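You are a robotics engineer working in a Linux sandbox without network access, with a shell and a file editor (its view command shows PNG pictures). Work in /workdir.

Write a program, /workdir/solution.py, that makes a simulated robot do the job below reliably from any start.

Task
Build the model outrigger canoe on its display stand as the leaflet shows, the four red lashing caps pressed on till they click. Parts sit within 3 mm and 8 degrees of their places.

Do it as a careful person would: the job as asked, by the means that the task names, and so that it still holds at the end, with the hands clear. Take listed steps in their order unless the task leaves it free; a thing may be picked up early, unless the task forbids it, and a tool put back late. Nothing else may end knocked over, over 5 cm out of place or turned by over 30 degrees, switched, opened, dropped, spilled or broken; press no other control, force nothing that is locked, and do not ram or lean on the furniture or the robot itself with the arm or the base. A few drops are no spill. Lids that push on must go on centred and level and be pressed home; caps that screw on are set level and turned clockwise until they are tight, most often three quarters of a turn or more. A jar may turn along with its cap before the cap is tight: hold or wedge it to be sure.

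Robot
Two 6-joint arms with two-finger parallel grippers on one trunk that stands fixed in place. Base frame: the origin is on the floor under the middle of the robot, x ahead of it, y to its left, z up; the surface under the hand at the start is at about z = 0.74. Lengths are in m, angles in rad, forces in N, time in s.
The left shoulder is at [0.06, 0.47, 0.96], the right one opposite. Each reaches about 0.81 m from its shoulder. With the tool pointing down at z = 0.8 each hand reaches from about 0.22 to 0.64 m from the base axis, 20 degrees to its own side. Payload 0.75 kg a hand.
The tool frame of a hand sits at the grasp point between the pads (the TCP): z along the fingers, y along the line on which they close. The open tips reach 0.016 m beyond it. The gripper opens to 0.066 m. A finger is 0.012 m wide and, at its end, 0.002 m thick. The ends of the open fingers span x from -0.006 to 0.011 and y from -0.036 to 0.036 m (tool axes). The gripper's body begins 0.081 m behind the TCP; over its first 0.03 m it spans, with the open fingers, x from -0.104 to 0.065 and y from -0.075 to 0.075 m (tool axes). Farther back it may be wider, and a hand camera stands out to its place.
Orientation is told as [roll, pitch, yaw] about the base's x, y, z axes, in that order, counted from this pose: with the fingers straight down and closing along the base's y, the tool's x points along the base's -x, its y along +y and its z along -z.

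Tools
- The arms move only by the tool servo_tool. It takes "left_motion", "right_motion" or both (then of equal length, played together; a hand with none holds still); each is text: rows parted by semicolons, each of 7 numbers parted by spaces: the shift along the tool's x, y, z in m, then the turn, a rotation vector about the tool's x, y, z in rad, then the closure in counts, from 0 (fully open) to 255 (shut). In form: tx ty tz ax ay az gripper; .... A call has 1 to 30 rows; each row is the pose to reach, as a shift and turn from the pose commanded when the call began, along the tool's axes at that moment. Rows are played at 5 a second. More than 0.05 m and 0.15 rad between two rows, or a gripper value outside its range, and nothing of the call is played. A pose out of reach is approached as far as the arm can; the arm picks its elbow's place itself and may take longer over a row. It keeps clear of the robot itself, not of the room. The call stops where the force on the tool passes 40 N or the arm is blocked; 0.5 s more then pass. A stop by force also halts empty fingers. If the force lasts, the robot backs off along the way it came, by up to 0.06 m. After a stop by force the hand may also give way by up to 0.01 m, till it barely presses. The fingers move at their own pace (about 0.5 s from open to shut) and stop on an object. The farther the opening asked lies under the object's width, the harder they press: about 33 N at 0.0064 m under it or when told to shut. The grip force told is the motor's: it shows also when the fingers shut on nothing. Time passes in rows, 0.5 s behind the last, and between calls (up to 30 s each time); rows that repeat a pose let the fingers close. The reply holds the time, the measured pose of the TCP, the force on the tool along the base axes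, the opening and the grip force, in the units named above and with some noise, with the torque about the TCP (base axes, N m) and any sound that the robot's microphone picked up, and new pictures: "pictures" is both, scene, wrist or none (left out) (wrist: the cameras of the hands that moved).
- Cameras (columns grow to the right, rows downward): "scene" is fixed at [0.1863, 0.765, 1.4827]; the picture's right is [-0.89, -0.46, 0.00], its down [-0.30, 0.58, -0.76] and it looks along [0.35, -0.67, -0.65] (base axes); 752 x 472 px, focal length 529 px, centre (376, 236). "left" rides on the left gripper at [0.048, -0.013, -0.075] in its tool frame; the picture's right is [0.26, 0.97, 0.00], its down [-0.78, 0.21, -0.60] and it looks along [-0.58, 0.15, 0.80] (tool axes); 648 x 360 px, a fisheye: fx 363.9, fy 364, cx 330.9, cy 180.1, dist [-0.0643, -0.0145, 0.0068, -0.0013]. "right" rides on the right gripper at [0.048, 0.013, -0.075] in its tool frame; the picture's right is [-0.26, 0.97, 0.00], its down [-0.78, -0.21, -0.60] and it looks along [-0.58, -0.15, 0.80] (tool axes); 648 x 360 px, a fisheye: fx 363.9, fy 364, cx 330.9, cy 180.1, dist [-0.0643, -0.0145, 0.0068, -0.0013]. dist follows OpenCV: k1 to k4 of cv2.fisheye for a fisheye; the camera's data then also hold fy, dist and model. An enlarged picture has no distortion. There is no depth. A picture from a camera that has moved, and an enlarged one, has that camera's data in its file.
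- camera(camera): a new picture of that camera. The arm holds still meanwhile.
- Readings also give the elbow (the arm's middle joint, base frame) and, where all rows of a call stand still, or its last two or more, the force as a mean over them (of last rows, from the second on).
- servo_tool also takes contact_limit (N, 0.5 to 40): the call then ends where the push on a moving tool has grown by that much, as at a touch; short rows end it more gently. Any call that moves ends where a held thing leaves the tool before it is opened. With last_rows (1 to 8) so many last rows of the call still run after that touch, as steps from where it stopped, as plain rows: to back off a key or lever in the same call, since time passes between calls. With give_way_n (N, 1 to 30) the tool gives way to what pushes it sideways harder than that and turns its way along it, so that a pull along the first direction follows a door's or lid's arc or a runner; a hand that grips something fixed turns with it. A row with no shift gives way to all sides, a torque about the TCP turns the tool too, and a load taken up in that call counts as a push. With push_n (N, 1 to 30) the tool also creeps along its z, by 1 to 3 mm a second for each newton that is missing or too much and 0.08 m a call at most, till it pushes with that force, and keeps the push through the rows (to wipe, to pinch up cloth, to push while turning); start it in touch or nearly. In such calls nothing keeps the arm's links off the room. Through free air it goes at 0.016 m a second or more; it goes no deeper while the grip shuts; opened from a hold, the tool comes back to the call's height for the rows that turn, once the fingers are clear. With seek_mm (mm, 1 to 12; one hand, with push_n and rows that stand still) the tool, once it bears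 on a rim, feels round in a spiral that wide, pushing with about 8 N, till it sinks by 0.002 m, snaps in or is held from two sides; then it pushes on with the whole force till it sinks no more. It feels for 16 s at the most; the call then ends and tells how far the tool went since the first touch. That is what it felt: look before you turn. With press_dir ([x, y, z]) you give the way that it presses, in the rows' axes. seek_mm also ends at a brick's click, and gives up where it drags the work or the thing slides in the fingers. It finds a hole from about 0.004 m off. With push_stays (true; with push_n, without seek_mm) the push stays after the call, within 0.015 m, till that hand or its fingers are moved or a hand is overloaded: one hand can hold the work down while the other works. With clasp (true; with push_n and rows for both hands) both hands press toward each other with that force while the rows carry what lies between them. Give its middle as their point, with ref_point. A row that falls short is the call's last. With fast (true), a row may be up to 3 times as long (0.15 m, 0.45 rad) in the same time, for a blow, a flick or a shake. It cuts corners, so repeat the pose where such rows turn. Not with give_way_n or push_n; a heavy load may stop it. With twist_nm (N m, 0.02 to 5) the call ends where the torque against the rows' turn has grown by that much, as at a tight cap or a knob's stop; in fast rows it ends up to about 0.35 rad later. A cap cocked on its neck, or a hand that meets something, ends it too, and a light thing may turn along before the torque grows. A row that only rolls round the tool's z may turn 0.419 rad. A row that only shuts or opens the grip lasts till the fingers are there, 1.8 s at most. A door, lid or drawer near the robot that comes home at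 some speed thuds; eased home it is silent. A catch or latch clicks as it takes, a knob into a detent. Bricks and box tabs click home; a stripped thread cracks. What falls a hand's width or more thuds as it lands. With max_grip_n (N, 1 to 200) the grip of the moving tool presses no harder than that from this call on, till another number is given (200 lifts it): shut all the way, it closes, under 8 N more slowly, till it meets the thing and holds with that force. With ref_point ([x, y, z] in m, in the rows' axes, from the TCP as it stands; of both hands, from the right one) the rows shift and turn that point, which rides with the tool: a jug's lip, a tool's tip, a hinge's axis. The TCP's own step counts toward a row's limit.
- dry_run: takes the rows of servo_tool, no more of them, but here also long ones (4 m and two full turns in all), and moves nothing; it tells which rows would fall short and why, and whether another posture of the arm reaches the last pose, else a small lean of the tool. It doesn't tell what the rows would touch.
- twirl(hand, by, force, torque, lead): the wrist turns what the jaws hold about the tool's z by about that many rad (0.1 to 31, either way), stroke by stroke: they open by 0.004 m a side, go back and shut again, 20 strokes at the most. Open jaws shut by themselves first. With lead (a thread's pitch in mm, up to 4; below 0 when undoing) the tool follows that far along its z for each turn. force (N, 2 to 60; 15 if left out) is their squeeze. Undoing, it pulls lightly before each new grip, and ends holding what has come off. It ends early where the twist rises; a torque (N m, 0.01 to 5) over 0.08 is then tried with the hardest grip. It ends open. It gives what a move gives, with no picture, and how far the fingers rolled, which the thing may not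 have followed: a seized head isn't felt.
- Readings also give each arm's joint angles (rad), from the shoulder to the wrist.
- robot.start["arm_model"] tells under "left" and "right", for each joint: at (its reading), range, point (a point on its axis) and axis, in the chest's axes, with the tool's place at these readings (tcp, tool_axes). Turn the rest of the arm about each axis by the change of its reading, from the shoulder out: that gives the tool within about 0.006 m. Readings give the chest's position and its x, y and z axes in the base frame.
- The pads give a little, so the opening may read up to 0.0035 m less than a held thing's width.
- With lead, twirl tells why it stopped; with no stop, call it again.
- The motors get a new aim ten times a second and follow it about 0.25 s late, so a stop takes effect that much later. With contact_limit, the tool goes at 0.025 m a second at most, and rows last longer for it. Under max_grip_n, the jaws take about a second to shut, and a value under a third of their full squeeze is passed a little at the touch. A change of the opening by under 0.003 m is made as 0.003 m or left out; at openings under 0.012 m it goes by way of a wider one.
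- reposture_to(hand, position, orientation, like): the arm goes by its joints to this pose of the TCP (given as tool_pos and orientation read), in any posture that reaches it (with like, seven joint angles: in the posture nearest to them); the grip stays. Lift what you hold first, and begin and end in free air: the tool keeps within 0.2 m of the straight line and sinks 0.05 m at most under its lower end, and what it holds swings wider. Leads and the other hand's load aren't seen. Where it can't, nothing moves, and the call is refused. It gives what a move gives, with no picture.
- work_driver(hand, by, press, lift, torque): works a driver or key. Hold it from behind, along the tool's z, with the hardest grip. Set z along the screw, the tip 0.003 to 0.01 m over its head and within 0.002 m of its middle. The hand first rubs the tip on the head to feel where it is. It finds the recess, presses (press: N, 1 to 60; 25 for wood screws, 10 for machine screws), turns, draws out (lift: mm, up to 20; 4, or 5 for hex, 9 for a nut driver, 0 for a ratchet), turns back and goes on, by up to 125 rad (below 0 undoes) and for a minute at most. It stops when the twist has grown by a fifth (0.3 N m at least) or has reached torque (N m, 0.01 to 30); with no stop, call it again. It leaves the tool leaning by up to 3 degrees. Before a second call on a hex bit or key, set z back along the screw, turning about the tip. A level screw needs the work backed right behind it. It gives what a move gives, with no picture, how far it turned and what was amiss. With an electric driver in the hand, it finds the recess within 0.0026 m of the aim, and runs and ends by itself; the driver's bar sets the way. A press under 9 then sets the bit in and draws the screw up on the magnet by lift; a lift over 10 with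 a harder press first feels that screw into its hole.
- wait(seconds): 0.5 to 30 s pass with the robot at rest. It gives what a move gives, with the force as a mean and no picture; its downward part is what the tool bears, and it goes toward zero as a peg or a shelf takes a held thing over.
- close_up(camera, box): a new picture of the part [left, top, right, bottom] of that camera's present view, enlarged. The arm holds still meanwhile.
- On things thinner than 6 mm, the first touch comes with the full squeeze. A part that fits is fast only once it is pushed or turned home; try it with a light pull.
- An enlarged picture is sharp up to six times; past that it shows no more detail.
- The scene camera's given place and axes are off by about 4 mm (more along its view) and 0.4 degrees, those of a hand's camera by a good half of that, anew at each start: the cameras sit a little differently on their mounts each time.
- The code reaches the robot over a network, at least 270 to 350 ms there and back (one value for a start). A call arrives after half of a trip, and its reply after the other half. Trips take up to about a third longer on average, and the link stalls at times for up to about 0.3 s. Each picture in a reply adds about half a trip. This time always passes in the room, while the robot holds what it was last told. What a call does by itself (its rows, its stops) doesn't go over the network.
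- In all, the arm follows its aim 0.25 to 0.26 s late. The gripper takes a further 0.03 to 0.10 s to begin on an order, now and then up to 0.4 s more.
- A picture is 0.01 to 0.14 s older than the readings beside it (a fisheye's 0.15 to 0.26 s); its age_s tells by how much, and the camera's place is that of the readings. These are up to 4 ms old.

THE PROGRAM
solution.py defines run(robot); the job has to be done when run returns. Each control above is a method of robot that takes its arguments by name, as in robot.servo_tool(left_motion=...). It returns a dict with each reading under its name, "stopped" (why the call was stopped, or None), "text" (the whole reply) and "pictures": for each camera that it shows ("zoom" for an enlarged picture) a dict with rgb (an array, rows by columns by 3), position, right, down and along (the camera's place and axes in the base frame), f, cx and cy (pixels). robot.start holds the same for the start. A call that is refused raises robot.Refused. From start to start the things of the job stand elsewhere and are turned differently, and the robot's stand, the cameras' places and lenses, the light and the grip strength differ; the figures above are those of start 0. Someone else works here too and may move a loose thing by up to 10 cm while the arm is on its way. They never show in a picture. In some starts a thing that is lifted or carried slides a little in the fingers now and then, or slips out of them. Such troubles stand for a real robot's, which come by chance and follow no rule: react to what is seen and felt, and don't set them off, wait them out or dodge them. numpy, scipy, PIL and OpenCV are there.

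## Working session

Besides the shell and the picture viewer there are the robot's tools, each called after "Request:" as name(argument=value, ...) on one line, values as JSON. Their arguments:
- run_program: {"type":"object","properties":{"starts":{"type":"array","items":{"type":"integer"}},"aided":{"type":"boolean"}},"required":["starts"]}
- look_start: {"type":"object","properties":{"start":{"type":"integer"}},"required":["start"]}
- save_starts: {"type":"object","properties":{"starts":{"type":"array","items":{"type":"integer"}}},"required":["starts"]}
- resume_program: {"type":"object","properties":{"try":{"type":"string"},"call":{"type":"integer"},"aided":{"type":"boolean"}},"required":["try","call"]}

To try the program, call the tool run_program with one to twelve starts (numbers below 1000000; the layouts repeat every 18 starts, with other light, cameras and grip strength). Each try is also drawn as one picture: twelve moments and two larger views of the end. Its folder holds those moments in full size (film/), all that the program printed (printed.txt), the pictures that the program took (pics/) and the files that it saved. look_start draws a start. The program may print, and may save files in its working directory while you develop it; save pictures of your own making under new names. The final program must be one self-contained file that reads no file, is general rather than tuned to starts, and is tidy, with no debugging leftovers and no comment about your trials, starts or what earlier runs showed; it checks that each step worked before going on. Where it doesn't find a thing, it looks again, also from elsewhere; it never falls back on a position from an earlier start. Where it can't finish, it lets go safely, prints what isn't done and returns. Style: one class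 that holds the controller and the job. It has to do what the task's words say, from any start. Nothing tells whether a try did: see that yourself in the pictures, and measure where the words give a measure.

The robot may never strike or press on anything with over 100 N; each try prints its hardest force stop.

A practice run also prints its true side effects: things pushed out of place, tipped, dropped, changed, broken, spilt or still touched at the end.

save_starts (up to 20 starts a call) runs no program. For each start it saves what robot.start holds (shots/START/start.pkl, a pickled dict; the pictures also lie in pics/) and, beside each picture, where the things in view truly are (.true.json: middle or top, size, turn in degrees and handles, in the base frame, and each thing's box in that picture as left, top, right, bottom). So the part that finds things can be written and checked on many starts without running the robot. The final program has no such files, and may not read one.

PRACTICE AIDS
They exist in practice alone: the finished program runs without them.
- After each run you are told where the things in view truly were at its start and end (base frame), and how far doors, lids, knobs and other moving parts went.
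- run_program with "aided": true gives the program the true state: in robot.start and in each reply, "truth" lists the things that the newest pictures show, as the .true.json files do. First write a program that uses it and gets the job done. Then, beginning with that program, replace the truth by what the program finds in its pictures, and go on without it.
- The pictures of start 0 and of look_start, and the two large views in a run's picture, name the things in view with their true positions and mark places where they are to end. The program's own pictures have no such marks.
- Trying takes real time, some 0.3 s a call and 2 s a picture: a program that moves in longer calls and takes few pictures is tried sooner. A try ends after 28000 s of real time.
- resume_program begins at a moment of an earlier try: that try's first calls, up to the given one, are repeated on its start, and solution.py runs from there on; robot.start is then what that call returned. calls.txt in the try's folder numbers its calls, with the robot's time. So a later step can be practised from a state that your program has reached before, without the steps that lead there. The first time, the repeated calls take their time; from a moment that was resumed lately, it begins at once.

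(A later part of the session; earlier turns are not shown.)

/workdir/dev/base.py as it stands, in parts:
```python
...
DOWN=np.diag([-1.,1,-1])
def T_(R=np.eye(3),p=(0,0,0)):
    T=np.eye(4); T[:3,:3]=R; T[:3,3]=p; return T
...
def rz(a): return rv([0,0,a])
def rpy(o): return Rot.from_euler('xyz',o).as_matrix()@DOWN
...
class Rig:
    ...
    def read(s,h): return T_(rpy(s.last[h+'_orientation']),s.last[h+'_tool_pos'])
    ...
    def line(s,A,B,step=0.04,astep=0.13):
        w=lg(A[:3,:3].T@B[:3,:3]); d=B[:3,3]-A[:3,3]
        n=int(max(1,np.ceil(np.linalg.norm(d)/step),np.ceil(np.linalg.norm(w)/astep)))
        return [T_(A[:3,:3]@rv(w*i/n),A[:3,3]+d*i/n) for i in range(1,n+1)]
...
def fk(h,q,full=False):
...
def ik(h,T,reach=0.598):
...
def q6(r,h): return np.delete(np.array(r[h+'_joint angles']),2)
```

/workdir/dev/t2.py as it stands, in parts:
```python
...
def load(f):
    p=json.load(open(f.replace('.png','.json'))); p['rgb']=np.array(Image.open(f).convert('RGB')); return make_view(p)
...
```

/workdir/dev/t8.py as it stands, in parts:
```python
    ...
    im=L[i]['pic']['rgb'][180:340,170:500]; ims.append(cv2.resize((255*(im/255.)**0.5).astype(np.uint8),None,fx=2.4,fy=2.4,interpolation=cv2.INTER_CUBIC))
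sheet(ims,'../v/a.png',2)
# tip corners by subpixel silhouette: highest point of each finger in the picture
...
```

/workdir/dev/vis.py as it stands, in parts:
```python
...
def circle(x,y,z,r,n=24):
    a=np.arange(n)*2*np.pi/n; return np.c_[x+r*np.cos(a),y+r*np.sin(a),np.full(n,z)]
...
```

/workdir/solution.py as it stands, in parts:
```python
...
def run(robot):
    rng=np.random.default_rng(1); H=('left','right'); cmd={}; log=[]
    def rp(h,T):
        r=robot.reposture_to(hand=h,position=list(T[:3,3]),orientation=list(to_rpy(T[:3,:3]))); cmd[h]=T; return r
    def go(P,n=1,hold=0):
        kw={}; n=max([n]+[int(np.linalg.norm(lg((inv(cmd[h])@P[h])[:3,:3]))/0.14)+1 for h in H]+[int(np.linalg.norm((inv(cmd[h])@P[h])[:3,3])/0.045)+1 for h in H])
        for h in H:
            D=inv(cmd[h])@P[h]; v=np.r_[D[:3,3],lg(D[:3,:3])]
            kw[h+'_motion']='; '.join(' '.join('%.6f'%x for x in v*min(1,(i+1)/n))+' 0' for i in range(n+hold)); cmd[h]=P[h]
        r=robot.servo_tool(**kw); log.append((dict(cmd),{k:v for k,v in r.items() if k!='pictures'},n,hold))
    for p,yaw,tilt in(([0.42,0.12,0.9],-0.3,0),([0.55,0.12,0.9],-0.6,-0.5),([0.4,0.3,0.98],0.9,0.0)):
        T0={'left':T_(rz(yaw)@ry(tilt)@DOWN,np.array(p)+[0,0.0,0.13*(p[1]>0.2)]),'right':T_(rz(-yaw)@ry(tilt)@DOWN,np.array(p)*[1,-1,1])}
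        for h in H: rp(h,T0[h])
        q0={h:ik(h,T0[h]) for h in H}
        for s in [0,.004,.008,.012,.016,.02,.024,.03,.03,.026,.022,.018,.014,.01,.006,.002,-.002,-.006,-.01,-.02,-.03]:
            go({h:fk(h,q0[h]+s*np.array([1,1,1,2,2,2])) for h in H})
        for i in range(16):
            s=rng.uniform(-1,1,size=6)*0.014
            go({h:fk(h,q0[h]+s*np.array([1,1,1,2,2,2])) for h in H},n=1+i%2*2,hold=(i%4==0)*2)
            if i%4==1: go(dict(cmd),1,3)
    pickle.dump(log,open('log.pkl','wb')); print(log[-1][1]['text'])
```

Request:
run_program(starts=[4,9], aided=true)

```text
start 4: the program ran to its end; ended at 161 s after 129 calls; force stops 0; side effects: none; picture: runs/010_start4/film.png
truly, at the start (base frame, m): canoe display stand middle [0.518, 0.05, 0.758], turned -90.0 degrees; canoe hull middle [0.317, 0.033, 0.769], turned -87.0 degrees; outrigger float middle [0.383, 0.076, 0.769], turned -91.0 degrees; outrigger boom middle [0.344, -0.452, 0.749], turned 105.0 degrees; outrigger boom middle [0.593, -0.148, 0.749], turned 71.0 degrees; canoe seat middle [0.425, -0.268, 0.751], turned -16.0 degrees; canoe seat middle [0.319, -0.254, 0.751], turned 146.0 degrees; canoe seat middle [0.404, -0.341, 0.751], turned -107.0 degrees; bamboo platform middle [0.531, -0.435, 0.753], turned -66.0 degrees; tiki figure middle [0.43, 0.246, 0.764], turned -78.0 degrees; little drum middle [0.305, 0.273, 0.755], turned 162.0 degrees; carved prow middle [0.515, 0.229, 0.746], turned 158.0 degrees; tall stern post middle [0.46, 0.462, 0.791], turned -90.0 degrees; paddle middle [0.385, 0.45, 0.799], turned -90.0 degrees; paddle middle [0.385, 0.37, 0.799], turned -90.0 degrees; large beige sail middle [0.56, 0.443, 0.873], turned -90.0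 degrees
truly, at the end (base frame, m): canoe display stand middle [0.518, 0.05, 0.758], turned -90.0 degrees; canoe hull middle [0.317, 0.033, 0.769], turned -87.0 degrees; outrigger float middle [0.383, 0.076, 0.769], turned -91.0 degrees; outrigger boom middle [0.344, -0.452, 0.749], turned 105.0 degrees; outrigger boom middle [0.593, -0.148, 0.749], turned 71.0 degrees; canoe seat middle [0.425, -0.268, 0.751], turned -16.0 degrees; canoe seat middle [0.319, -0.254, 0.751], turned 146.0 degrees; canoe seat middle [0.404, -0.341, 0.751], turned -107.0 degrees; bamboo platform middle [0.531, -0.435, 0.753], turned -66.0 degrees; tiki figure middle [0.43, 0.246, 0.764], turned -78.0 degrees; little drum middle [0.305, 0.273, 0.755], turned 162.0 degrees; carved prow middle [0.515, 0.229, 0.746], turned 158.0 degrees; tall stern post middle [0.46, 0.462, 0.791], turned -90.0 degrees; paddle middle [0.385, 0.45, 0.799], turned -90.0 degrees; paddle middle [0.385, 0.37, 0.799], turned -90.0 degrees; large beige sail middle [0.56, 0.443, 0.873], turned -90.0 degrees
t: 161.2
left_tool_pos: [0.3977, 0.2949, 1.1043]
left_orientation: [0.023, 0.017, 0.908]
left_contact_force: [-8.7, 3.2, -9.1]
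left_ft_torque: [-0.08, -0.39, -0.02]
left_grip_width: 0.0659
left_finger_force: 0.0
left_joint angles: [0.471, 0.101, 0.0, 1.295, 0.014, 1.77, 1.379]
left_elbow: [0.14, 0.4288, 1.2517]
right_tool_pos: [0.3961, -0.2955, 0.9748]
right_orientation: [-0.021, 0.017, -0.918]
right_contact_force: [-4.2, -1.5, -3.7]
right_ft_torque: [0.09, -0.41, 0.1]
right_grip_width: 0.0659
right_finger_force: 0.0
right_joint angles: [0.471, 0.115, 0.0, 1.716, 0.016, 1.337, 1.384]
right_elbow: [0.143, -0.427, 1.2511]
left joints allow a turn about the tool's z of: [4.363, -1.571]
right joints allow a turn about the tool's z of: [1.571, -4.363]
chest position: [0.0, -0.0001, 0.9601]
chest axes: [[1.0, 0.0, 0.0], [0.0, 1.0, 0.0], [0.0, 0.0, 1.0]]

start 9: the program ran to its end; ended at 166 s after 129 calls; force stops 0; side effects: none; picture: runs/010_start9/film.png
truly, at the start (base frame, m): canoe display stand middle [0.633, 0.111, 0.758], turned -96.0 degrees; canoe hull middle [0.413, 0.052, 0.769], turned -90.0 degrees; outrigger float middle [0.475, 0.074, 0.769], turned -86.0 degrees; outrigger boom middle [0.674, -0.139, 0.749], turned -123.0 degrees; outrigger boom middle [0.566, -0.241, 0.749], turned 73.0 degrees; canoe seat middle [0.546, -0.096, 0.751], turned -88.0 degrees; canoe seat middle [0.552, -0.168, 0.751], turned 102.0 degrees; canoe seat middle [0.527, -0.364, 0.751], turned 102.0 degrees; bamboo platform middle [0.666, -0.415, 0.754], turned -124.0 degrees; tiki figure middle [0.606, 0.417, 0.764], turned -107.0 degrees; little drum middle [0.435, 0.518, 0.755], turned 29.0 degrees; carved prow middle [0.424, 0.334, 0.746], turned 166.0 degrees; tall stern post middle [0.56, 0.462, 0.791], turned -90.0 degrees; paddle middle [0.485, 0.45, 0.799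], turned -90.0 degrees; paddle middle [0.485, 0.37, 0.799], turned -90.0 degrees; large beige sail middle [0.66, 0.443, 0.873], turned -90.0 degrees
truly, at the end (base frame, m): canoe display stand middle [0.633, 0.111, 0.758], turned -96.0 degrees; canoe hull middle [0.413, 0.052, 0.769], turned -90.0 degrees; outrigger float middle [0.475, 0.074, 0.769], turned -86.0 degrees; outrigger boom middle [0.674, -0.139, 0.749], turned -123.0 degrees; outrigger boom middle [0.566, -0.241, 0.749], turned 73.0 degrees; canoe seat middle [0.546, -0.096, 0.751], turned -88.0 degrees; canoe seat middle [0.552, -0.168, 0.751], turned 102.0 degrees; canoe seat middle [0.527, -0.364, 0.751], turned 102.0 degrees; bamboo platform middle [0.666, -0.415, 0.754], turned -124.0 degrees; little drum middle [0.435, 0.518, 0.755], turned 29.0 degrees; carved prow middle [0.424, 0.334, 0.746], turned 166.0 degrees; tall stern post middle [0.56, 0.462, 0.791], turned -90.0 degrees; paddle middle [0.485, 0.45, 0.799], turned -90.0 degrees; paddle middle [0.485, 0.37, 0.799], turned -90.0 degrees; large beige sail middle [0.66, 0.443, 0.873], turned -90.0 degrees; small red sail middle [0.66, 0.326, 0.844], turned -90.0 degrees
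t: 166.2
left_tool_pos: [0.3972, 0.2955, 1.106]
left_orientation: [0.023, 0.017, 0.913]
left_contact_force: [-12.2, 5.0, -9.7]
left_ft_torque: [-0.1, -0.35, 0.0]
left_grip_width: 0.0659
left_finger_force: 0.0
left_joint angles: [0.471, 0.101, 0.0, 1.292, 0.014, 1.775, 1.384]
left_elbow: [0.1401, 0.429, 1.253]
right_tool_pos: [0.3957, -0.2964, 0.975]
right_orientation: [-0.024, 0.018, -0.918]
right_contact_force: [-9.2, -3.4, -6.2]
right_ft_torque: [0.11, -0.4, 0.04]
right_grip_width: 0.0659
right_finger_force: 0.1
right_joint angles: [0.469, 0.113, 0.0, 1.716, 0.014, 1.34, 1.384]
right_elbow: [0.1431, -0.428, 1.2511]
left joints allow a turn about the tool's z of: [4.363, -1.571]
right joints allow a turn about the tool's z of: [1.571, -4.363]
chest position: [-0.0, -0.0, 0.9601]
chest axes: [[1.0, 0.0, 0.0], [0.0, 1.0, 0.0], [0.0, 0.0, 1.0]]
```

```bash
cd /workdir/dev; cat > fr.py <<'E'
from base import *; np.set_printoptions(precision=1,suppress=True,linewidth=190)
for run,h in(('010_start4','right'),('010_start9','left')):
    L=pickle.load(open(f'../runs/{run}/log.pkl','rb')); print(run,h); qp=None
    for i,(c,r,n,hold) in enumerate(L[:41] if h=='right' else L[41:62]):
        qc=ik(h,c[h],0.61); T=T_(rpy(r[h+'_orientation']),r[h+'_tool_pos']); q=ik(h,T,0.61); J=fk(h,q,True)[1]
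        tau=J.T@np.r_[r[h+'_contact_force'],r[h+'_ft_torque']]
        print(i,n,hold,'e',(q-qc)*1e3,'mv',(q-qp)*1e3 if qp is not None else '','tau*10',tau*10); qp=q
E
python fr.py
```

```text
010_start4 right
0 1 0 e [ 3.7  4.4 15.  -1.9  3.   9.2] mv  tau*10 [ 4.4 11.5 55.6  3.1 42.1  0.5]
1 1 0 e [-1.3  3.9  8.5 -3.5 -4.7 -1.7] mv [-1.1  3.4 -2.5  6.5  0.3 -2.8] tau*10 [-7.1 -6.1  7.1 -4.3  7.5 -0.5]
2 1 0 e [-1.6  2.9  6.1 -4.4 -9.5  1.2] mv [ 3.8  3.   1.5  7.   3.3 10.9] tau*10 [ -1.1 -25.2 -27.8  -1.7 -11.8  -0.6]
3 1 0 e [-3.3  4.9  3.5 -2.7  0.7 -5.3] mv [ 2.3  6.   1.5  9.7 18.1  1.5] tau*10 [-5.3  0.9 26.6 -3.7 18.3 -0.8]
4 1 0 e [-2.5  1.1  3.3 -5.4 -7.1 -5. ] mv [4.8 0.2 3.7 5.4 0.2 8.3] tau*10 [ -1.  -25.8 -24.6  -1.7  -9.7  -0.6]
5 1 0 e [-2.9  3.7  1.4 -3.9 -4.8 -5.1] mv [ 3.6  6.6  2.1  9.4 10.4  7.9] tau*10 [ -3.5 -23.3 -10.9  -2.8   0.   -0.5]
6 1 0 e [-3.4  4.7  0.6 -0.3 -5.5 -3.8] mv [ 3.5  5.   3.3 11.6  7.3  9.3] tau*10 [ -2.4 -25.6 -18.3  -1.7  -5.1  -0.6]
7 1 0 e [-3.4  6.2 -1.4 -5.4 -1.3 -2.3] mv [ 6.1  7.4  4.   6.9 16.2 13.5] tau*10 [ -6.6 -18.4  -3.4  -4.2   3.6  -0.7]
8 1 0 e [-2.4  6.5 -0.9 -5.7 -0.8 -1.3] mv [ 1.   0.4  0.5 -0.2  0.5  1. ] tau*10 [ -2.5 -19.   -8.7  -2.   -0.7  -0.7]
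9 1 0 e [ 1.  11.5  3.3  3.9  7.2 -3.3] mv [ -0.6   1.    0.2   1.6   0.1 -10. ] tau*10 [ 8.2  5.1 37.   3.1 29.1  0.6]
10 1 0 e [ 2.5 16.5  5.7  3.2  9.2  6.3] mv [-2.5  1.  -1.6 -8.7 -6.1  1.6] tau*10 [ 5.2 14.5 43.5  2.7 30.7  0.5]
11 1 0 e [ 2.7 20.1  6.8  4.1  8.   0.7] mv [ -3.7  -0.5  -2.9  -7.1  -9.2 -13.6] tau*10 [ 3.1 16.4 38.5  2.  26.   0.5]
12 1 0 e [ 4.6 24.1  9.  -0.1  5.9  6.7] mv [ -2.1  -0.   -1.8 -12.1 -10.1  -1.9] tau*10 [ 1.  14.4 25.7  1.3 16.7  0.2]
13 1 0 e [ 4.7 28.5 11.   0.6  0.9  3. ] mv [ -3.9   0.4  -2.   -7.4 -13.  -11.7] tau*10 [ -2.5   6.  -10.3   0.5  -8.6   0.5]
14 1 0 e [ 4.9 32.5 14.5  2.5  4.2  2. ] mv [-3.8  0.1 -0.4 -6.1 -4.7 -9.1] tau*10 [ 0.6 29.5 33.6  1.6 15.9  0.9]
15 1 0 e [ 4.3 37.5 13.9  3.   2.6  8.6] mv [-4.6  1.  -4.6 -7.5 -9.6 -1.3] tau*10 [ 1.7 31.8 38.3  2.  18.8  0.6]
16 1 0 e [ 2.9 39.6 16.3  1.3  4.   7.1] mv [-5.5 -1.9 -1.6 -9.7 -6.6 -9.6] tau*10 [ 5.3 32.  31.4  4.2 13.3  0.9]
17 1 0 e [ 2.6 44.3 15.2  3.6 -0.1  5.8] mv [ -4.2   0.6  -5.1  -5.7 -12.1  -9.3] tau*10 [  3.8  19.6  -6.4   2.1 -11.8   0.1]
18 1 0 e [ 2.  47.1  5.5  3.4  7.3  2.7] mv [ -4.6  -1.1 -13.6  -8.2  -0.6 -11.1] tau*10 [ 6.9 29.9 17.9  4.1  1.7  0.2]
19 1 0 e [ 1.7 51.1  9.7  3.2  4.3 -2.2] mv [-10.4  -6.   -5.8 -20.2 -23.  -24.9] tau*10 [ 3.1 29.4  2.   2.6 -9.2  0.6]
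20 1 0 e [ 3.9 50.9 13.9  1.   3.4  8.5] mv [ -7.7 -10.2  -5.8 -22.1 -20.9  -9.4] tau*10 [ 3.6 41.1 25.3  3.7  4.5  0.6]
21 2 2 e [ 0.7  6.   4.  -6.5 -8.9  2.1] mv [27.1 -2.3 10.1 77.6 37.2 49.4] tau*10 [ -5.1 -29.8 -30.7  -3.1 -13.3  -0.9]
22 3 0 e [ -3.   20.2   3.5   7.1 -11.6  -1.9] mv [  5.1  -0.9  10.9 -38.   22.    2.4] tau*10 [ -1.3 -17.8 -42.5   0.  -28.9  -0.6]
23 1 3 e [-2.4 20.4  4.2  6.2 -9.8 -1. ] mv [ 0.6  0.2  0.7 -0.9  1.8  0.8] tau*10 [ -4.2 -13.6 -36.6  -1.2 -25.8   0.2]
24 1 0 e [ 4.9 10.4  9.7 -3.3 13.   5.2] mv [ -6.6   0.6  -1.4  14.3 -11.8  -1.4] tau*10 [ 2.5 15.7 50.  -0.2 35.9 -0.3]
25 3 0 e [  1.7  26.9  -2.7   5.4  -2.2 -10.7] mv [-6.7  1.8  0.1 -1.   4.5 16.5] tau*10 [  6.2 -14.5 -43.6   3.1 -30.8  -0.3]
26 1 2 e [-2.7 11.7  7.   3.1  5.6 -1.5] mv [ 16.8  -2.2   3.8  -2.4 -10.4   8.6] tau*10 [-4.5 -1.1  9.9 -1.  10.7  0.1]
27 3 0 e [ 4.5 29.1  4.  -4.7 -2.6  1.5] mv [-5.3  0.3 -0.7 20.2 17.2  0. ] tau*10 [ 2.1 13.8  5.6 -0.4 -4.2  0. ]
28 1 3 e [ 3.1 29.1  3.8 -1.8 -1.5  1.4] mv [-1.4 -0.  -0.2  2.8  1.1 -0.1] tau*10 [  2.8  -3.8 -20.9  -0.2 -16.6  -0.5]
29 1 0 e [ 4.  16.1 10.7  3.6 -2.1  2.8] mv [-12.5  -1.5   2.4 -34.6   1.   -2.2] tau*10 [-1.6 15.1 29.1  0.9 14.1  0.6]
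30 3 0 e [-1.8 24.9 -1.1 -4.4  1.9  4.5] mv [ 9.7  1.3 -1.2 17.1 -3.3 -3.8] tau*10 [  2.9 -21.1 -45.9  -0.2 -24.6  -0.1]
31 1 2 e [ 3.6  9.6  5.3 -0.3  1.7  2.4] mv [ -7.    0.4   2.   19.7 -18.1   0.6] tau*10 [  6.4 -16.2  -9.4   0.8   2.5  -0.9]
32 3 0 e [  1.6  29.    8.4  -2.4 -17.2   5.5] mv [ -0.8  -1.2   7.9   2.   19.5 -15.4] tau*10 [  2.5 -13.2 -48.    0.8 -35.4   0.3]
33 1 3 e [  1.6  29.3   8.4  -2.4 -15.2   5.4] mv [-0.   0.2  0.   0.   2.  -0.1] tau*10 [ -0.6  -9.8 -42.7  -0.9 -32.4  -0.1]
34 1 0 e [-0.2 30.1 15.6  5.4 -5.2  1.7] mv [  0.6  -1.2   1.3  -0.2   7.7 -14.4] tau*10 [-1.3 29.8 32.2  0.4  9.4  0.7]
35 3 0 e [ 1.3 12.1 11.  -2.  -6.3 -4.6] mv [ -0.2  -0.3  -0.2   6.3 -39.4   5. ] tau*10 [  4.  -23.4 -37.4   0.8 -16.9  -0.8]
36 1 2 e [ -2.4  18.2  18.1  -0.1 -13.5  -2.6] mv [ 15.3   0.    1.1 -50.6  22.1  26.5] tau*10 [-2.9 11.6 14.4 -0.   3.4  0.2]
37 3 0 e [ 0.5  5.8 14.3 -5.8 -6.1 10.8] mv [  1.    0.5  -1.8   6.7  12.7 -26.3] tau*10 [-2.6 16.6 54.3 -1.3 33.4  0.2]
38 1 3 e [ 0.8  6.6 12.4 -5.8 -5.1 10.1] mv [ 0.3  0.9 -1.9 -0.   1.  -0.7] tau*10 [-8.6 18.2 52.9 -3.7 31.8  0.3]
39 1 0 e [ 0.6 30.   6.9  1.4  7.1 -0.3] mv [-0.   0.3 -0.9  2.6 -9.8 -4.5] tau*10 [ 3.4 10.  11.2  1.7  6.6 -0.1]
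40 3 0 e [ 2.5 26.5 15.1  4.8  2.4 -2.3] mv [ -2.   -0.3  -3.9  -5.5 -11.    3.9] tau*10 [ 2.5 18.4 21.5  2.1 11.6 -0.4]
010_start9 left
0 1 0 e [ 3.4  6.9  4.9 -2.6  1.3  5.9] mv  tau*10 [  6.5 -13.9  -0.1   2.7   5.8   1. ]
1 1 0 e [-0.7  4.5  4.1 -1.2 -6.8 -3.7] mv [-0.1  1.7  3.2  9.4 -0.1 -1.6] tau*10 [ -1.6 -28.5 -27.   -1.5 -11.   -0.7]
2 1 0 e [-2.   5.8  0.9 -1.6 -1.4 -1.9] mv [ 2.8  5.3  0.8  7.6 13.5  9.7] tau*10 [  1.5 -13.9  -3.9  -0.4  -0.6  -0.3]
3 1 0 e [-2.8  4.   2.8 -4.8 -1.   2.4] mv [ 3.2  2.2  5.9  4.8  8.4 12.4] tau*10 [ -4.3 -26.2 -16.4  -1.7  -4.8  -0.4]
4 1 0 e [-2.7  3.1  4.4 -4.3 -6.3 -3. ] mv [4.1 3.1 5.6 8.5 2.7 2.5] tau*10 [ -6.1 -25.7 -24.3  -2.9 -11.6  -1.1]
5 1 0 e [-2.3  7.9 -0.2 -6.3  4.6  0.8] mv [ 4.4  8.8 -0.6  6.  18.9 11.9] tau*10 [ 2.5 -3.2 18.6 -1.  12.7 -0.9]
6 1 0 e [-3.2  4.8  4.7 -0.1 -4.6 -5.6] mv [ 3.1  0.9  9.  14.2 -1.2  1.6] tau*10 [ -3.6 -18.1  -7.5  -1.   -0.8  -0.3]
7 1 0 e [-4.6  4.2  3.9  3.1 -4.3 -8.6] mv [ 4.6  5.4  5.1 15.2 12.4  9. ] tau*10 [ -0.  -34.4 -30.9  -0.4 -11.3  -0.5]
8 1 0 e [-4.   4.3  5.6  3.3 -6.  -9.1] mv [ 0.6  0.1  1.7  0.3 -1.7 -0.6] tau*10 [ -4.8 -30.9 -28.5  -1.8 -10.8  -0.8]
9 1 0 e [ 0.4 10.2  5.7 -1.9  7.   4.9] mv [  0.4   1.9  -3.9 -13.2   5.    6. ] tau*10 [-0.7 13.  51.7 -0.1 31.5  0.3]
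10 1 0 e [ 2.6 14.   8.1  2.4  8.8  2.1] mv [ -1.8  -0.2  -1.6  -3.7  -6.2 -10.8] tau*10 [ 1.1  5.7 29.9  0.8 21.6  0.4]
11 1 0 e [ 2.8 18.1 11.1  1.8  8.  -1. ] mv [ -3.8   0.1  -0.9  -8.6  -8.8 -11.1] tau*10 [ 3.8 18.4 45.4  1.8 29.1  0.7]
12 1 0 e [ 1.9 22.9 11.3  6.5  4.5  2.2] mv [ -5.    0.8  -3.9  -3.3 -11.5  -4.8] tau*10 [ 0.9 14.6 23.4  1.7 13.7  1.1]
13 1 0 e [ 3.1 26.7 10.4  3.5 11.6  2.5] mv [ -2.8  -0.2  -4.8 -11.1  -0.9  -7.8] tau*10 [-2.1 28.9 44.5  0.6 25.4  0.8]
14 1 0 e [ 2.  30.4 13.5  3.5  2.5 -0.8] mv [ -5.1  -0.3  -0.9  -8.  -17.1 -11.3] tau*10 [ 6.1 12.4  7.4  2.2  3.7  0.3]
15 1 0 e [ 1.3 33.2 12.   7.   1.6 -5.9] mv [ -4.7  -1.2  -5.5  -4.5  -8.9 -13. ] tau*10 [ 1.1 32.2 37.8  1.2 17.1  0.7]
16 1 0 e [ 2.6 37.6 11.4  3.3  3.9  3.8] mv [ -2.6   0.5  -4.6 -11.7  -5.6   1.6] tau*10 [ 4.7 19.6  3.   2.1 -1.4  0.8]
17 1 0 e [ 3.9 40.2 16.6 -0.7 -1.7  2.3] mv [ -2.7  -1.5   1.1 -12.1 -13.7  -9.5] tau*10 [ 1.9 25.1  4.4  1.8 -2.3  1.1]
18 1 0 e [ 2.7 43.9 11.2  2.5  6.8  6.5] mv [-5.3 -0.3 -9.3 -4.8  0.5 -3.8] tau*10 [ 5.6 37.8 30.5  2.1 11.5  0.5]
19 1 0 e [ 3.8 49.3 13.8  0.4  7.2  2.7] mv [ -8.9  -4.7  -7.5 -22.1 -19.6 -23.8] tau*10 [ 5.8 43.4 24.7  2.7  7.   0.7]
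20 1 0 e [ 6.5 50.3 13.4 -3.4  7.9 11.6] mv [ -7.3  -9.  -10.3 -23.8 -19.3 -11.1] tau*10 [ 6.  44.5 28.   3.5  8.7  1.4]
```

```bash
cd /workdir/dev; cat > fr.py <<'E'
from base import *; np.set_printoptions(precision=1,suppress=True,linewidth=190)
import matplotlib; matplotlib.use('Agg'); import matplotlib.pyplot as plt
fig,ax=plt.subplots(6,1,figsize=(18,12))
for run in('010_start4','010_start9'):
  for h in('left','right'):
    L=pickle.load(open(f'../runs/{run}/log.pkl','rb')); E=[];Q=[]
    for i,(c,r,n,hold) in enumerate(L):
        qc=ik(h,c[h],0.61); T=T_(rpy(r[h+'_orientation']),r[h+'_tool_pos']); q=ik(h,T,0.61); E.append((q6(r,h)-qc)*1e3); Q.append(qc)
    for j in range(6): ax[j].plot(np.array(E)[:,j],'.-',label=run+h); ax[j].grid(True)
for j in range(6): ax[j].plot(np.sign(np.diff(np.array(Q)[:,j],prepend=0).round(5))*-5,'k_')
ax[0].legend(); plt.tight_layout(); plt.savefig('../v/a.png',dpi=90)
E
python fr.py
```

```text
Traceback (most recent call last):
  File "/workdir/dev/fr.py", line 2, in <module>
    import matplotlib; matplotlib.use('Agg'); import matplotlib.pyplot as plt
    ^^^^^^^^^^^^^^^^^
ModuleNotFoundError: No module named 'matplotlib'
```

View /workdir/v/a.png

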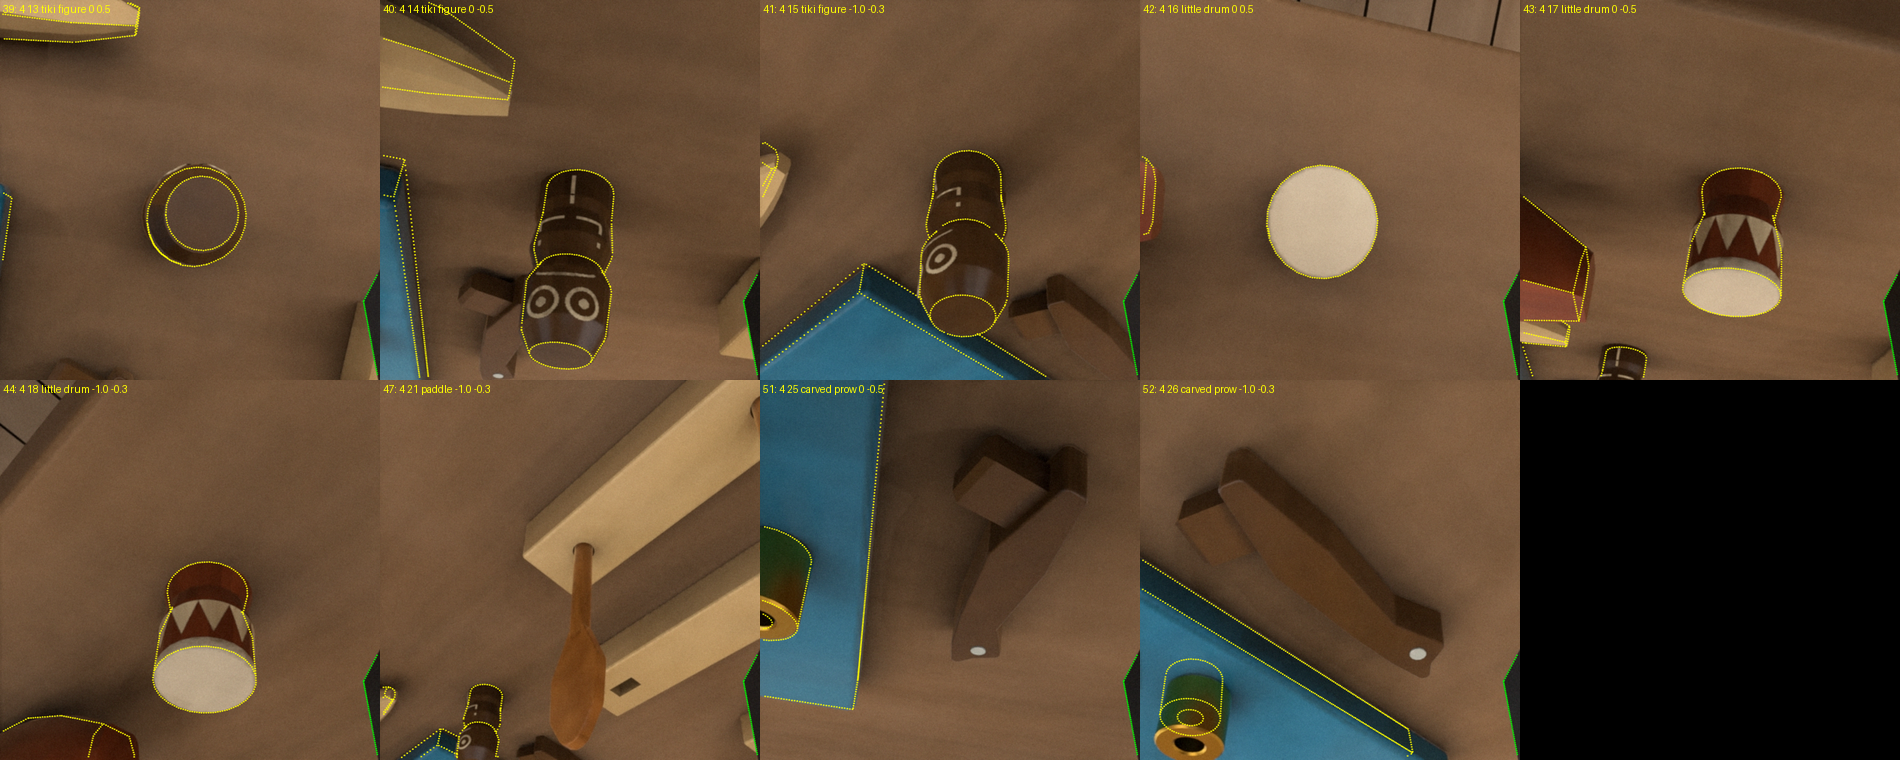

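```bash
cd /workdir/dev; cat > plot.py <<'E'
import numpy as np,cv2
COL=[(200,0,0),(0,140,0),(0,0,220),(220,140,0),(0,0,0),(160,0,160),(0,150,150)]
def plot(panels,out='/workdir/v/a.png',W=1500,H=170,cols=1,lines=True):
    ims=[]
    for title,series in panels:
        S=[(np.arange(len(s)),np.asarray(s,float)) if not isinstance(s,tuple) else tuple(map(np.asarray,s)) for s in series]
        x0,x1=min(s[0].min() for s in S),max(s[0].max() for s in S); y0,y1=min(s[1].min() for s in S),max(s[1].max() for s in S)
        im=np.full((H,W,3),255,np.uint8); X=lambda x:int(40+(x-x0)/(x1-x0+1e-9)*(W-50)); Y=lambda y:int(H-14-(y-y0)/(y1-y0+1e-9)*(H-24))
        def ticks(a,b,n):
            st=10**np.floor(np.log10((b-a)/n+1e-12)); st*=min(k for k in(1,2,5,10) if st*k>=(b-a)/n); return np.arange(np.ceil(a/st)*st,b,st)
        for y in ticks(y0,y1,6): cv2.line(im,(40,Y(y)),(W,Y(y)),(215,)*3); cv2.putText(im,'%g'%round(y,6),(0,Y(y)+4),0,0.35,(0,0,0))
        for x in ticks(x0,x1,W//70): cv2.line(im,(X(x),0),(X(x),H-12),(225,)*3); cv2.putText(im,'%g'%round(x,6),(X(x)-8,H-2),0,0.35,(0,0,0))
        for (x,y),c in zip(S,COL*9):
            p=np.array([(X(a),Y(b)) for a,b in zip(x,y)])
            if lines: cv2.polylines(im,[p],False,c,1,cv2.LINE_AA)
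            for a in p: cv2.circle(im,tuple(map(int,a)),2,c,-1)
        cv2.putText(im,str(title),(45,12),0,0.45,(0,0,0)); ims.append(im)
    ims+=[ims[0]*0+255]*(-len(ims)%cols)
    cv2.imwrite(out,np.vstack([np.hstack(ims[i:i+cols]) for i in range(0,len(ims),cols)])[...,::-1])
E
cat > fr.py <<'E'
from base import *; from plot import plot
A=[]
for run in('010_start4','010_start9'):
  for h in('left','right'):
    L=pickle.load(open(f'../runs/{run}/log.pkl','rb')); E=[];Q=[]
    for i,(c,r,n,hold) in enumerate(L):
        qc=ik(h,c[h],0.61); E.append((q6(r,h)-qc)*1e3); Q.append(qc)
    A.append(np.array(E))
plot([(j+1,[a[:,j] for a in A]) for j in range(6)])
E
python fr.py
```

```text
(no output)
```

View /workdir/v/a.png

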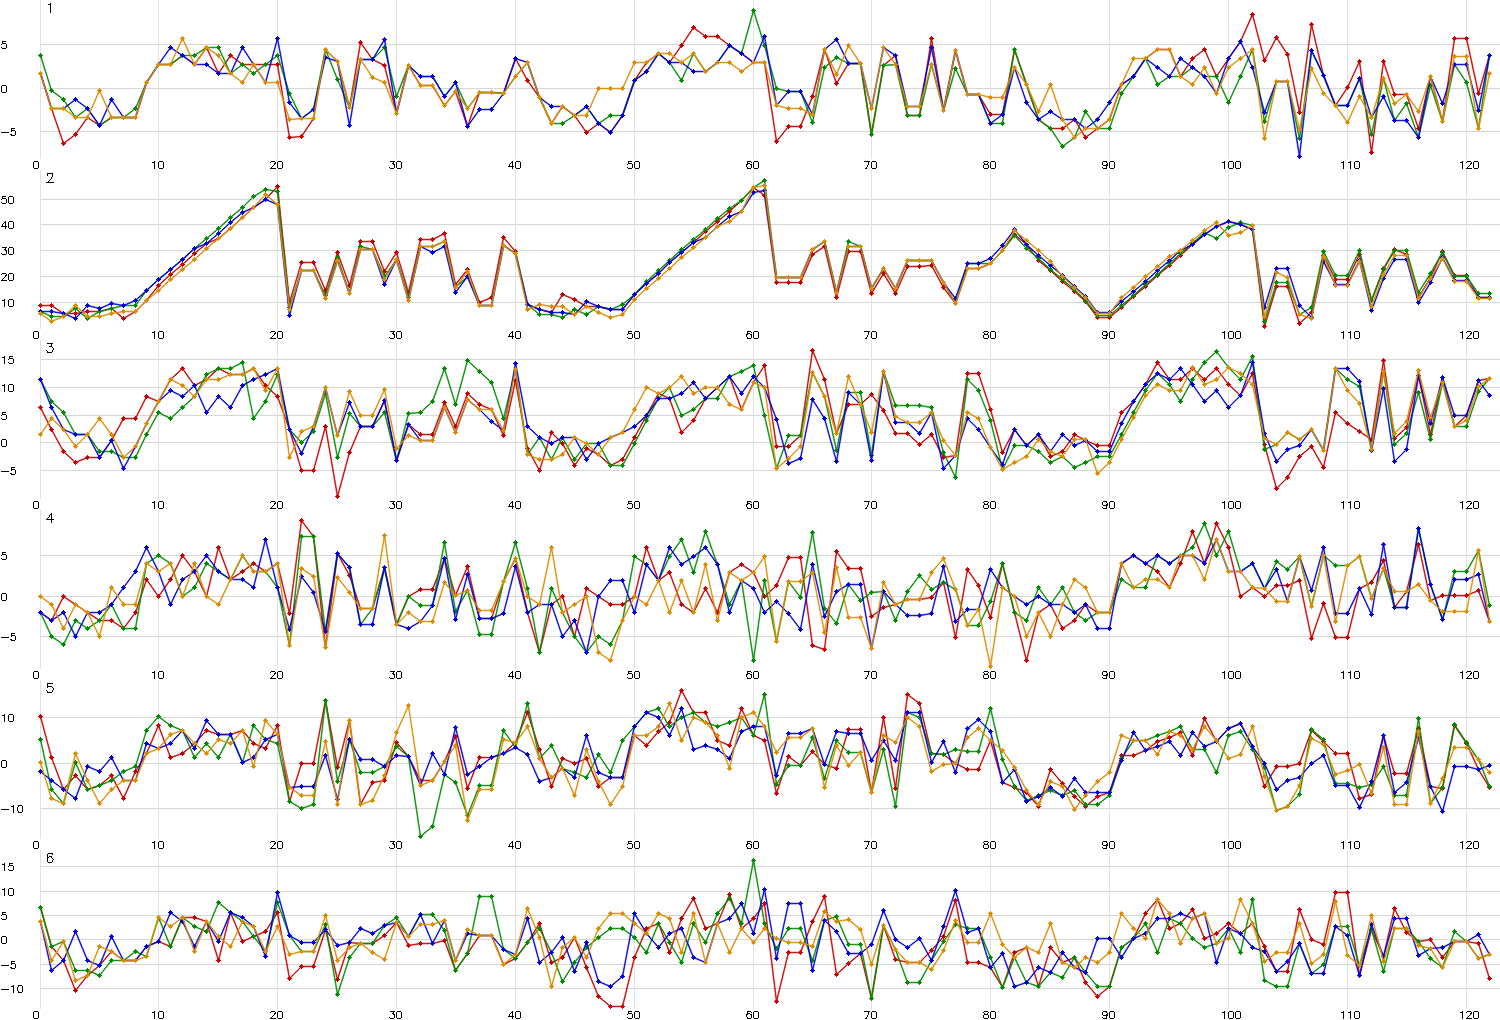

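```bash
cd /workdir; python - <<'E'
s=open('solution.py').read()
s=s[:s.index('    for p,yaw,tilt in')]+'''    T0={'left':T_(rz(-0.3)@DOWN,[0.42,0.12,0.9]),'right':T_(rz(0.3)@DOWN,[0.42,-0.12,0.9])}
    for h in H: rp(h,T0[h])
    q0={h:ik(h,T0[h]) for h in H}; w=np.array([1,1,1,2,2,2])
    at=lambda s,**k: go({h:fk(h,q0[h]+s*w) for h in H},**k)
    for rep in range(2):
        at(-0.07); at(0)
        for i in range(1,19): at(i*0.001)
    at(-0.07); at(0)
    for i in range(1,19): at(i*0.0003)
    at(-0.07); at(0)
    for i in range(1,15): at(i*0.004,n=8)
    pickle.dump(log,open('log.pkl','wb'))
'''
open('solution.py','w').write(s)
E
cat > dev/fr.py <<'E'
from base import *; from plot import plot
import glob
A=[]
for run in sorted(glob.glob('../runs/*/log.pkl'))[-1:]:
  for h in('left','right'):
    L=pickle.load(open(run,'rb')); E=[];Q=[]
    for i,(c,r,n,hold) in enumerate(L):
        qc=ik(h,c[h],0.61); T=T_(rpy(r[h+'_orientation']),r[h+'_tool_pos']); E.append(np.clip((ik(h,T,0.61)-qc)*1e3,-15,15)); Q.append(qc)
    A.append(np.array(E))
plot([(j+1,[a[:,j] for a in A]) for j in range(6)],H=140)
E
```

```text
(no output)
```

Request:
run_program(starts=[4], aided=true)

```text
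start 4: the program ran to its end; ended at 105 s after 78 calls; force stops 0; side effects: none; picture: runs/011_start4/film.png
truly, at the start (base frame, m): canoe display stand middle [0.518, 0.05, 0.758], turned -90.0 degrees; canoe hull middle [0.317, 0.033, 0.769], turned -87.0 degrees; outrigger float middle [0.383, 0.076, 0.769], turned -91.0 degrees; outrigger boom middle [0.344, -0.452, 0.749], turned 105.0 degrees; outrigger boom middle [0.593, -0.148, 0.749], turned 71.0 degrees; canoe seat middle [0.425, -0.268, 0.751], turned -16.0 degrees; canoe seat middle [0.319, -0.254, 0.751], turned 146.0 degrees; canoe seat middle [0.404, -0.341, 0.751], turned -107.0 degrees; bamboo platform middle [0.531, -0.435, 0.753], turned -66.0 degrees; tiki figure middle [0.43, 0.246, 0.764], turned -78.0 degrees; little drum middle [0.305, 0.273, 0.755], turned 162.0 degrees; carved prow middle [0.515, 0.229, 0.746], turned 158.0 degrees; tall stern post middle [0.46, 0.462, 0.791], turned -90.0 degrees; paddle middle [0.385, 0.45, 0.799], turned -90.0 degrees; paddle middle [0.385, 0.37, 0.799], turned -90.0 degrees; large beige sail middle [0.56, 0.443, 0.873], turned -90.0 degrees
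truly, at the end (base frame, m): canoe display stand middle [0.518, 0.05, 0.758], turned -90.0 degrees; canoe hull middle [0.317, 0.033, 0.769], turned -87.0 degrees; outrigger float middle [0.383, 0.076, 0.769], turned -91.0 degrees; outrigger boom middle [0.344, -0.452, 0.749], turned 105.0 degrees; outrigger boom middle [0.593, -0.148, 0.749], turned 71.0 degrees; canoe seat middle [0.425, -0.268, 0.751], turned -16.0 degrees; canoe seat middle [0.319, -0.254, 0.751], turned 146.0 degrees; canoe seat middle [0.404, -0.341, 0.751], turned -107.0 degrees; bamboo platform middle [0.531, -0.435, 0.753], turned -66.0 degrees; tiki figure middle [0.43, 0.246, 0.764], turned -78.0 degrees; little drum middle [0.305, 0.273, 0.755], turned 162.0 degrees; carved prow middle [0.515, 0.229, 0.746], turned 158.0 degrees; tall stern post middle [0.46, 0.462, 0.791], turned -90.0 degrees; paddle middle [0.385, 0.45, 0.799], turned -90.0 degrees; paddle middle [0.385, 0.37, 0.799], turned -90.0 degrees; large beige sail middle [0.56, 0.443, 0.873], turned -90.0 degrees
```

```bash
cd /workdir/dev; python fr.py
```

```text
(no output)
```

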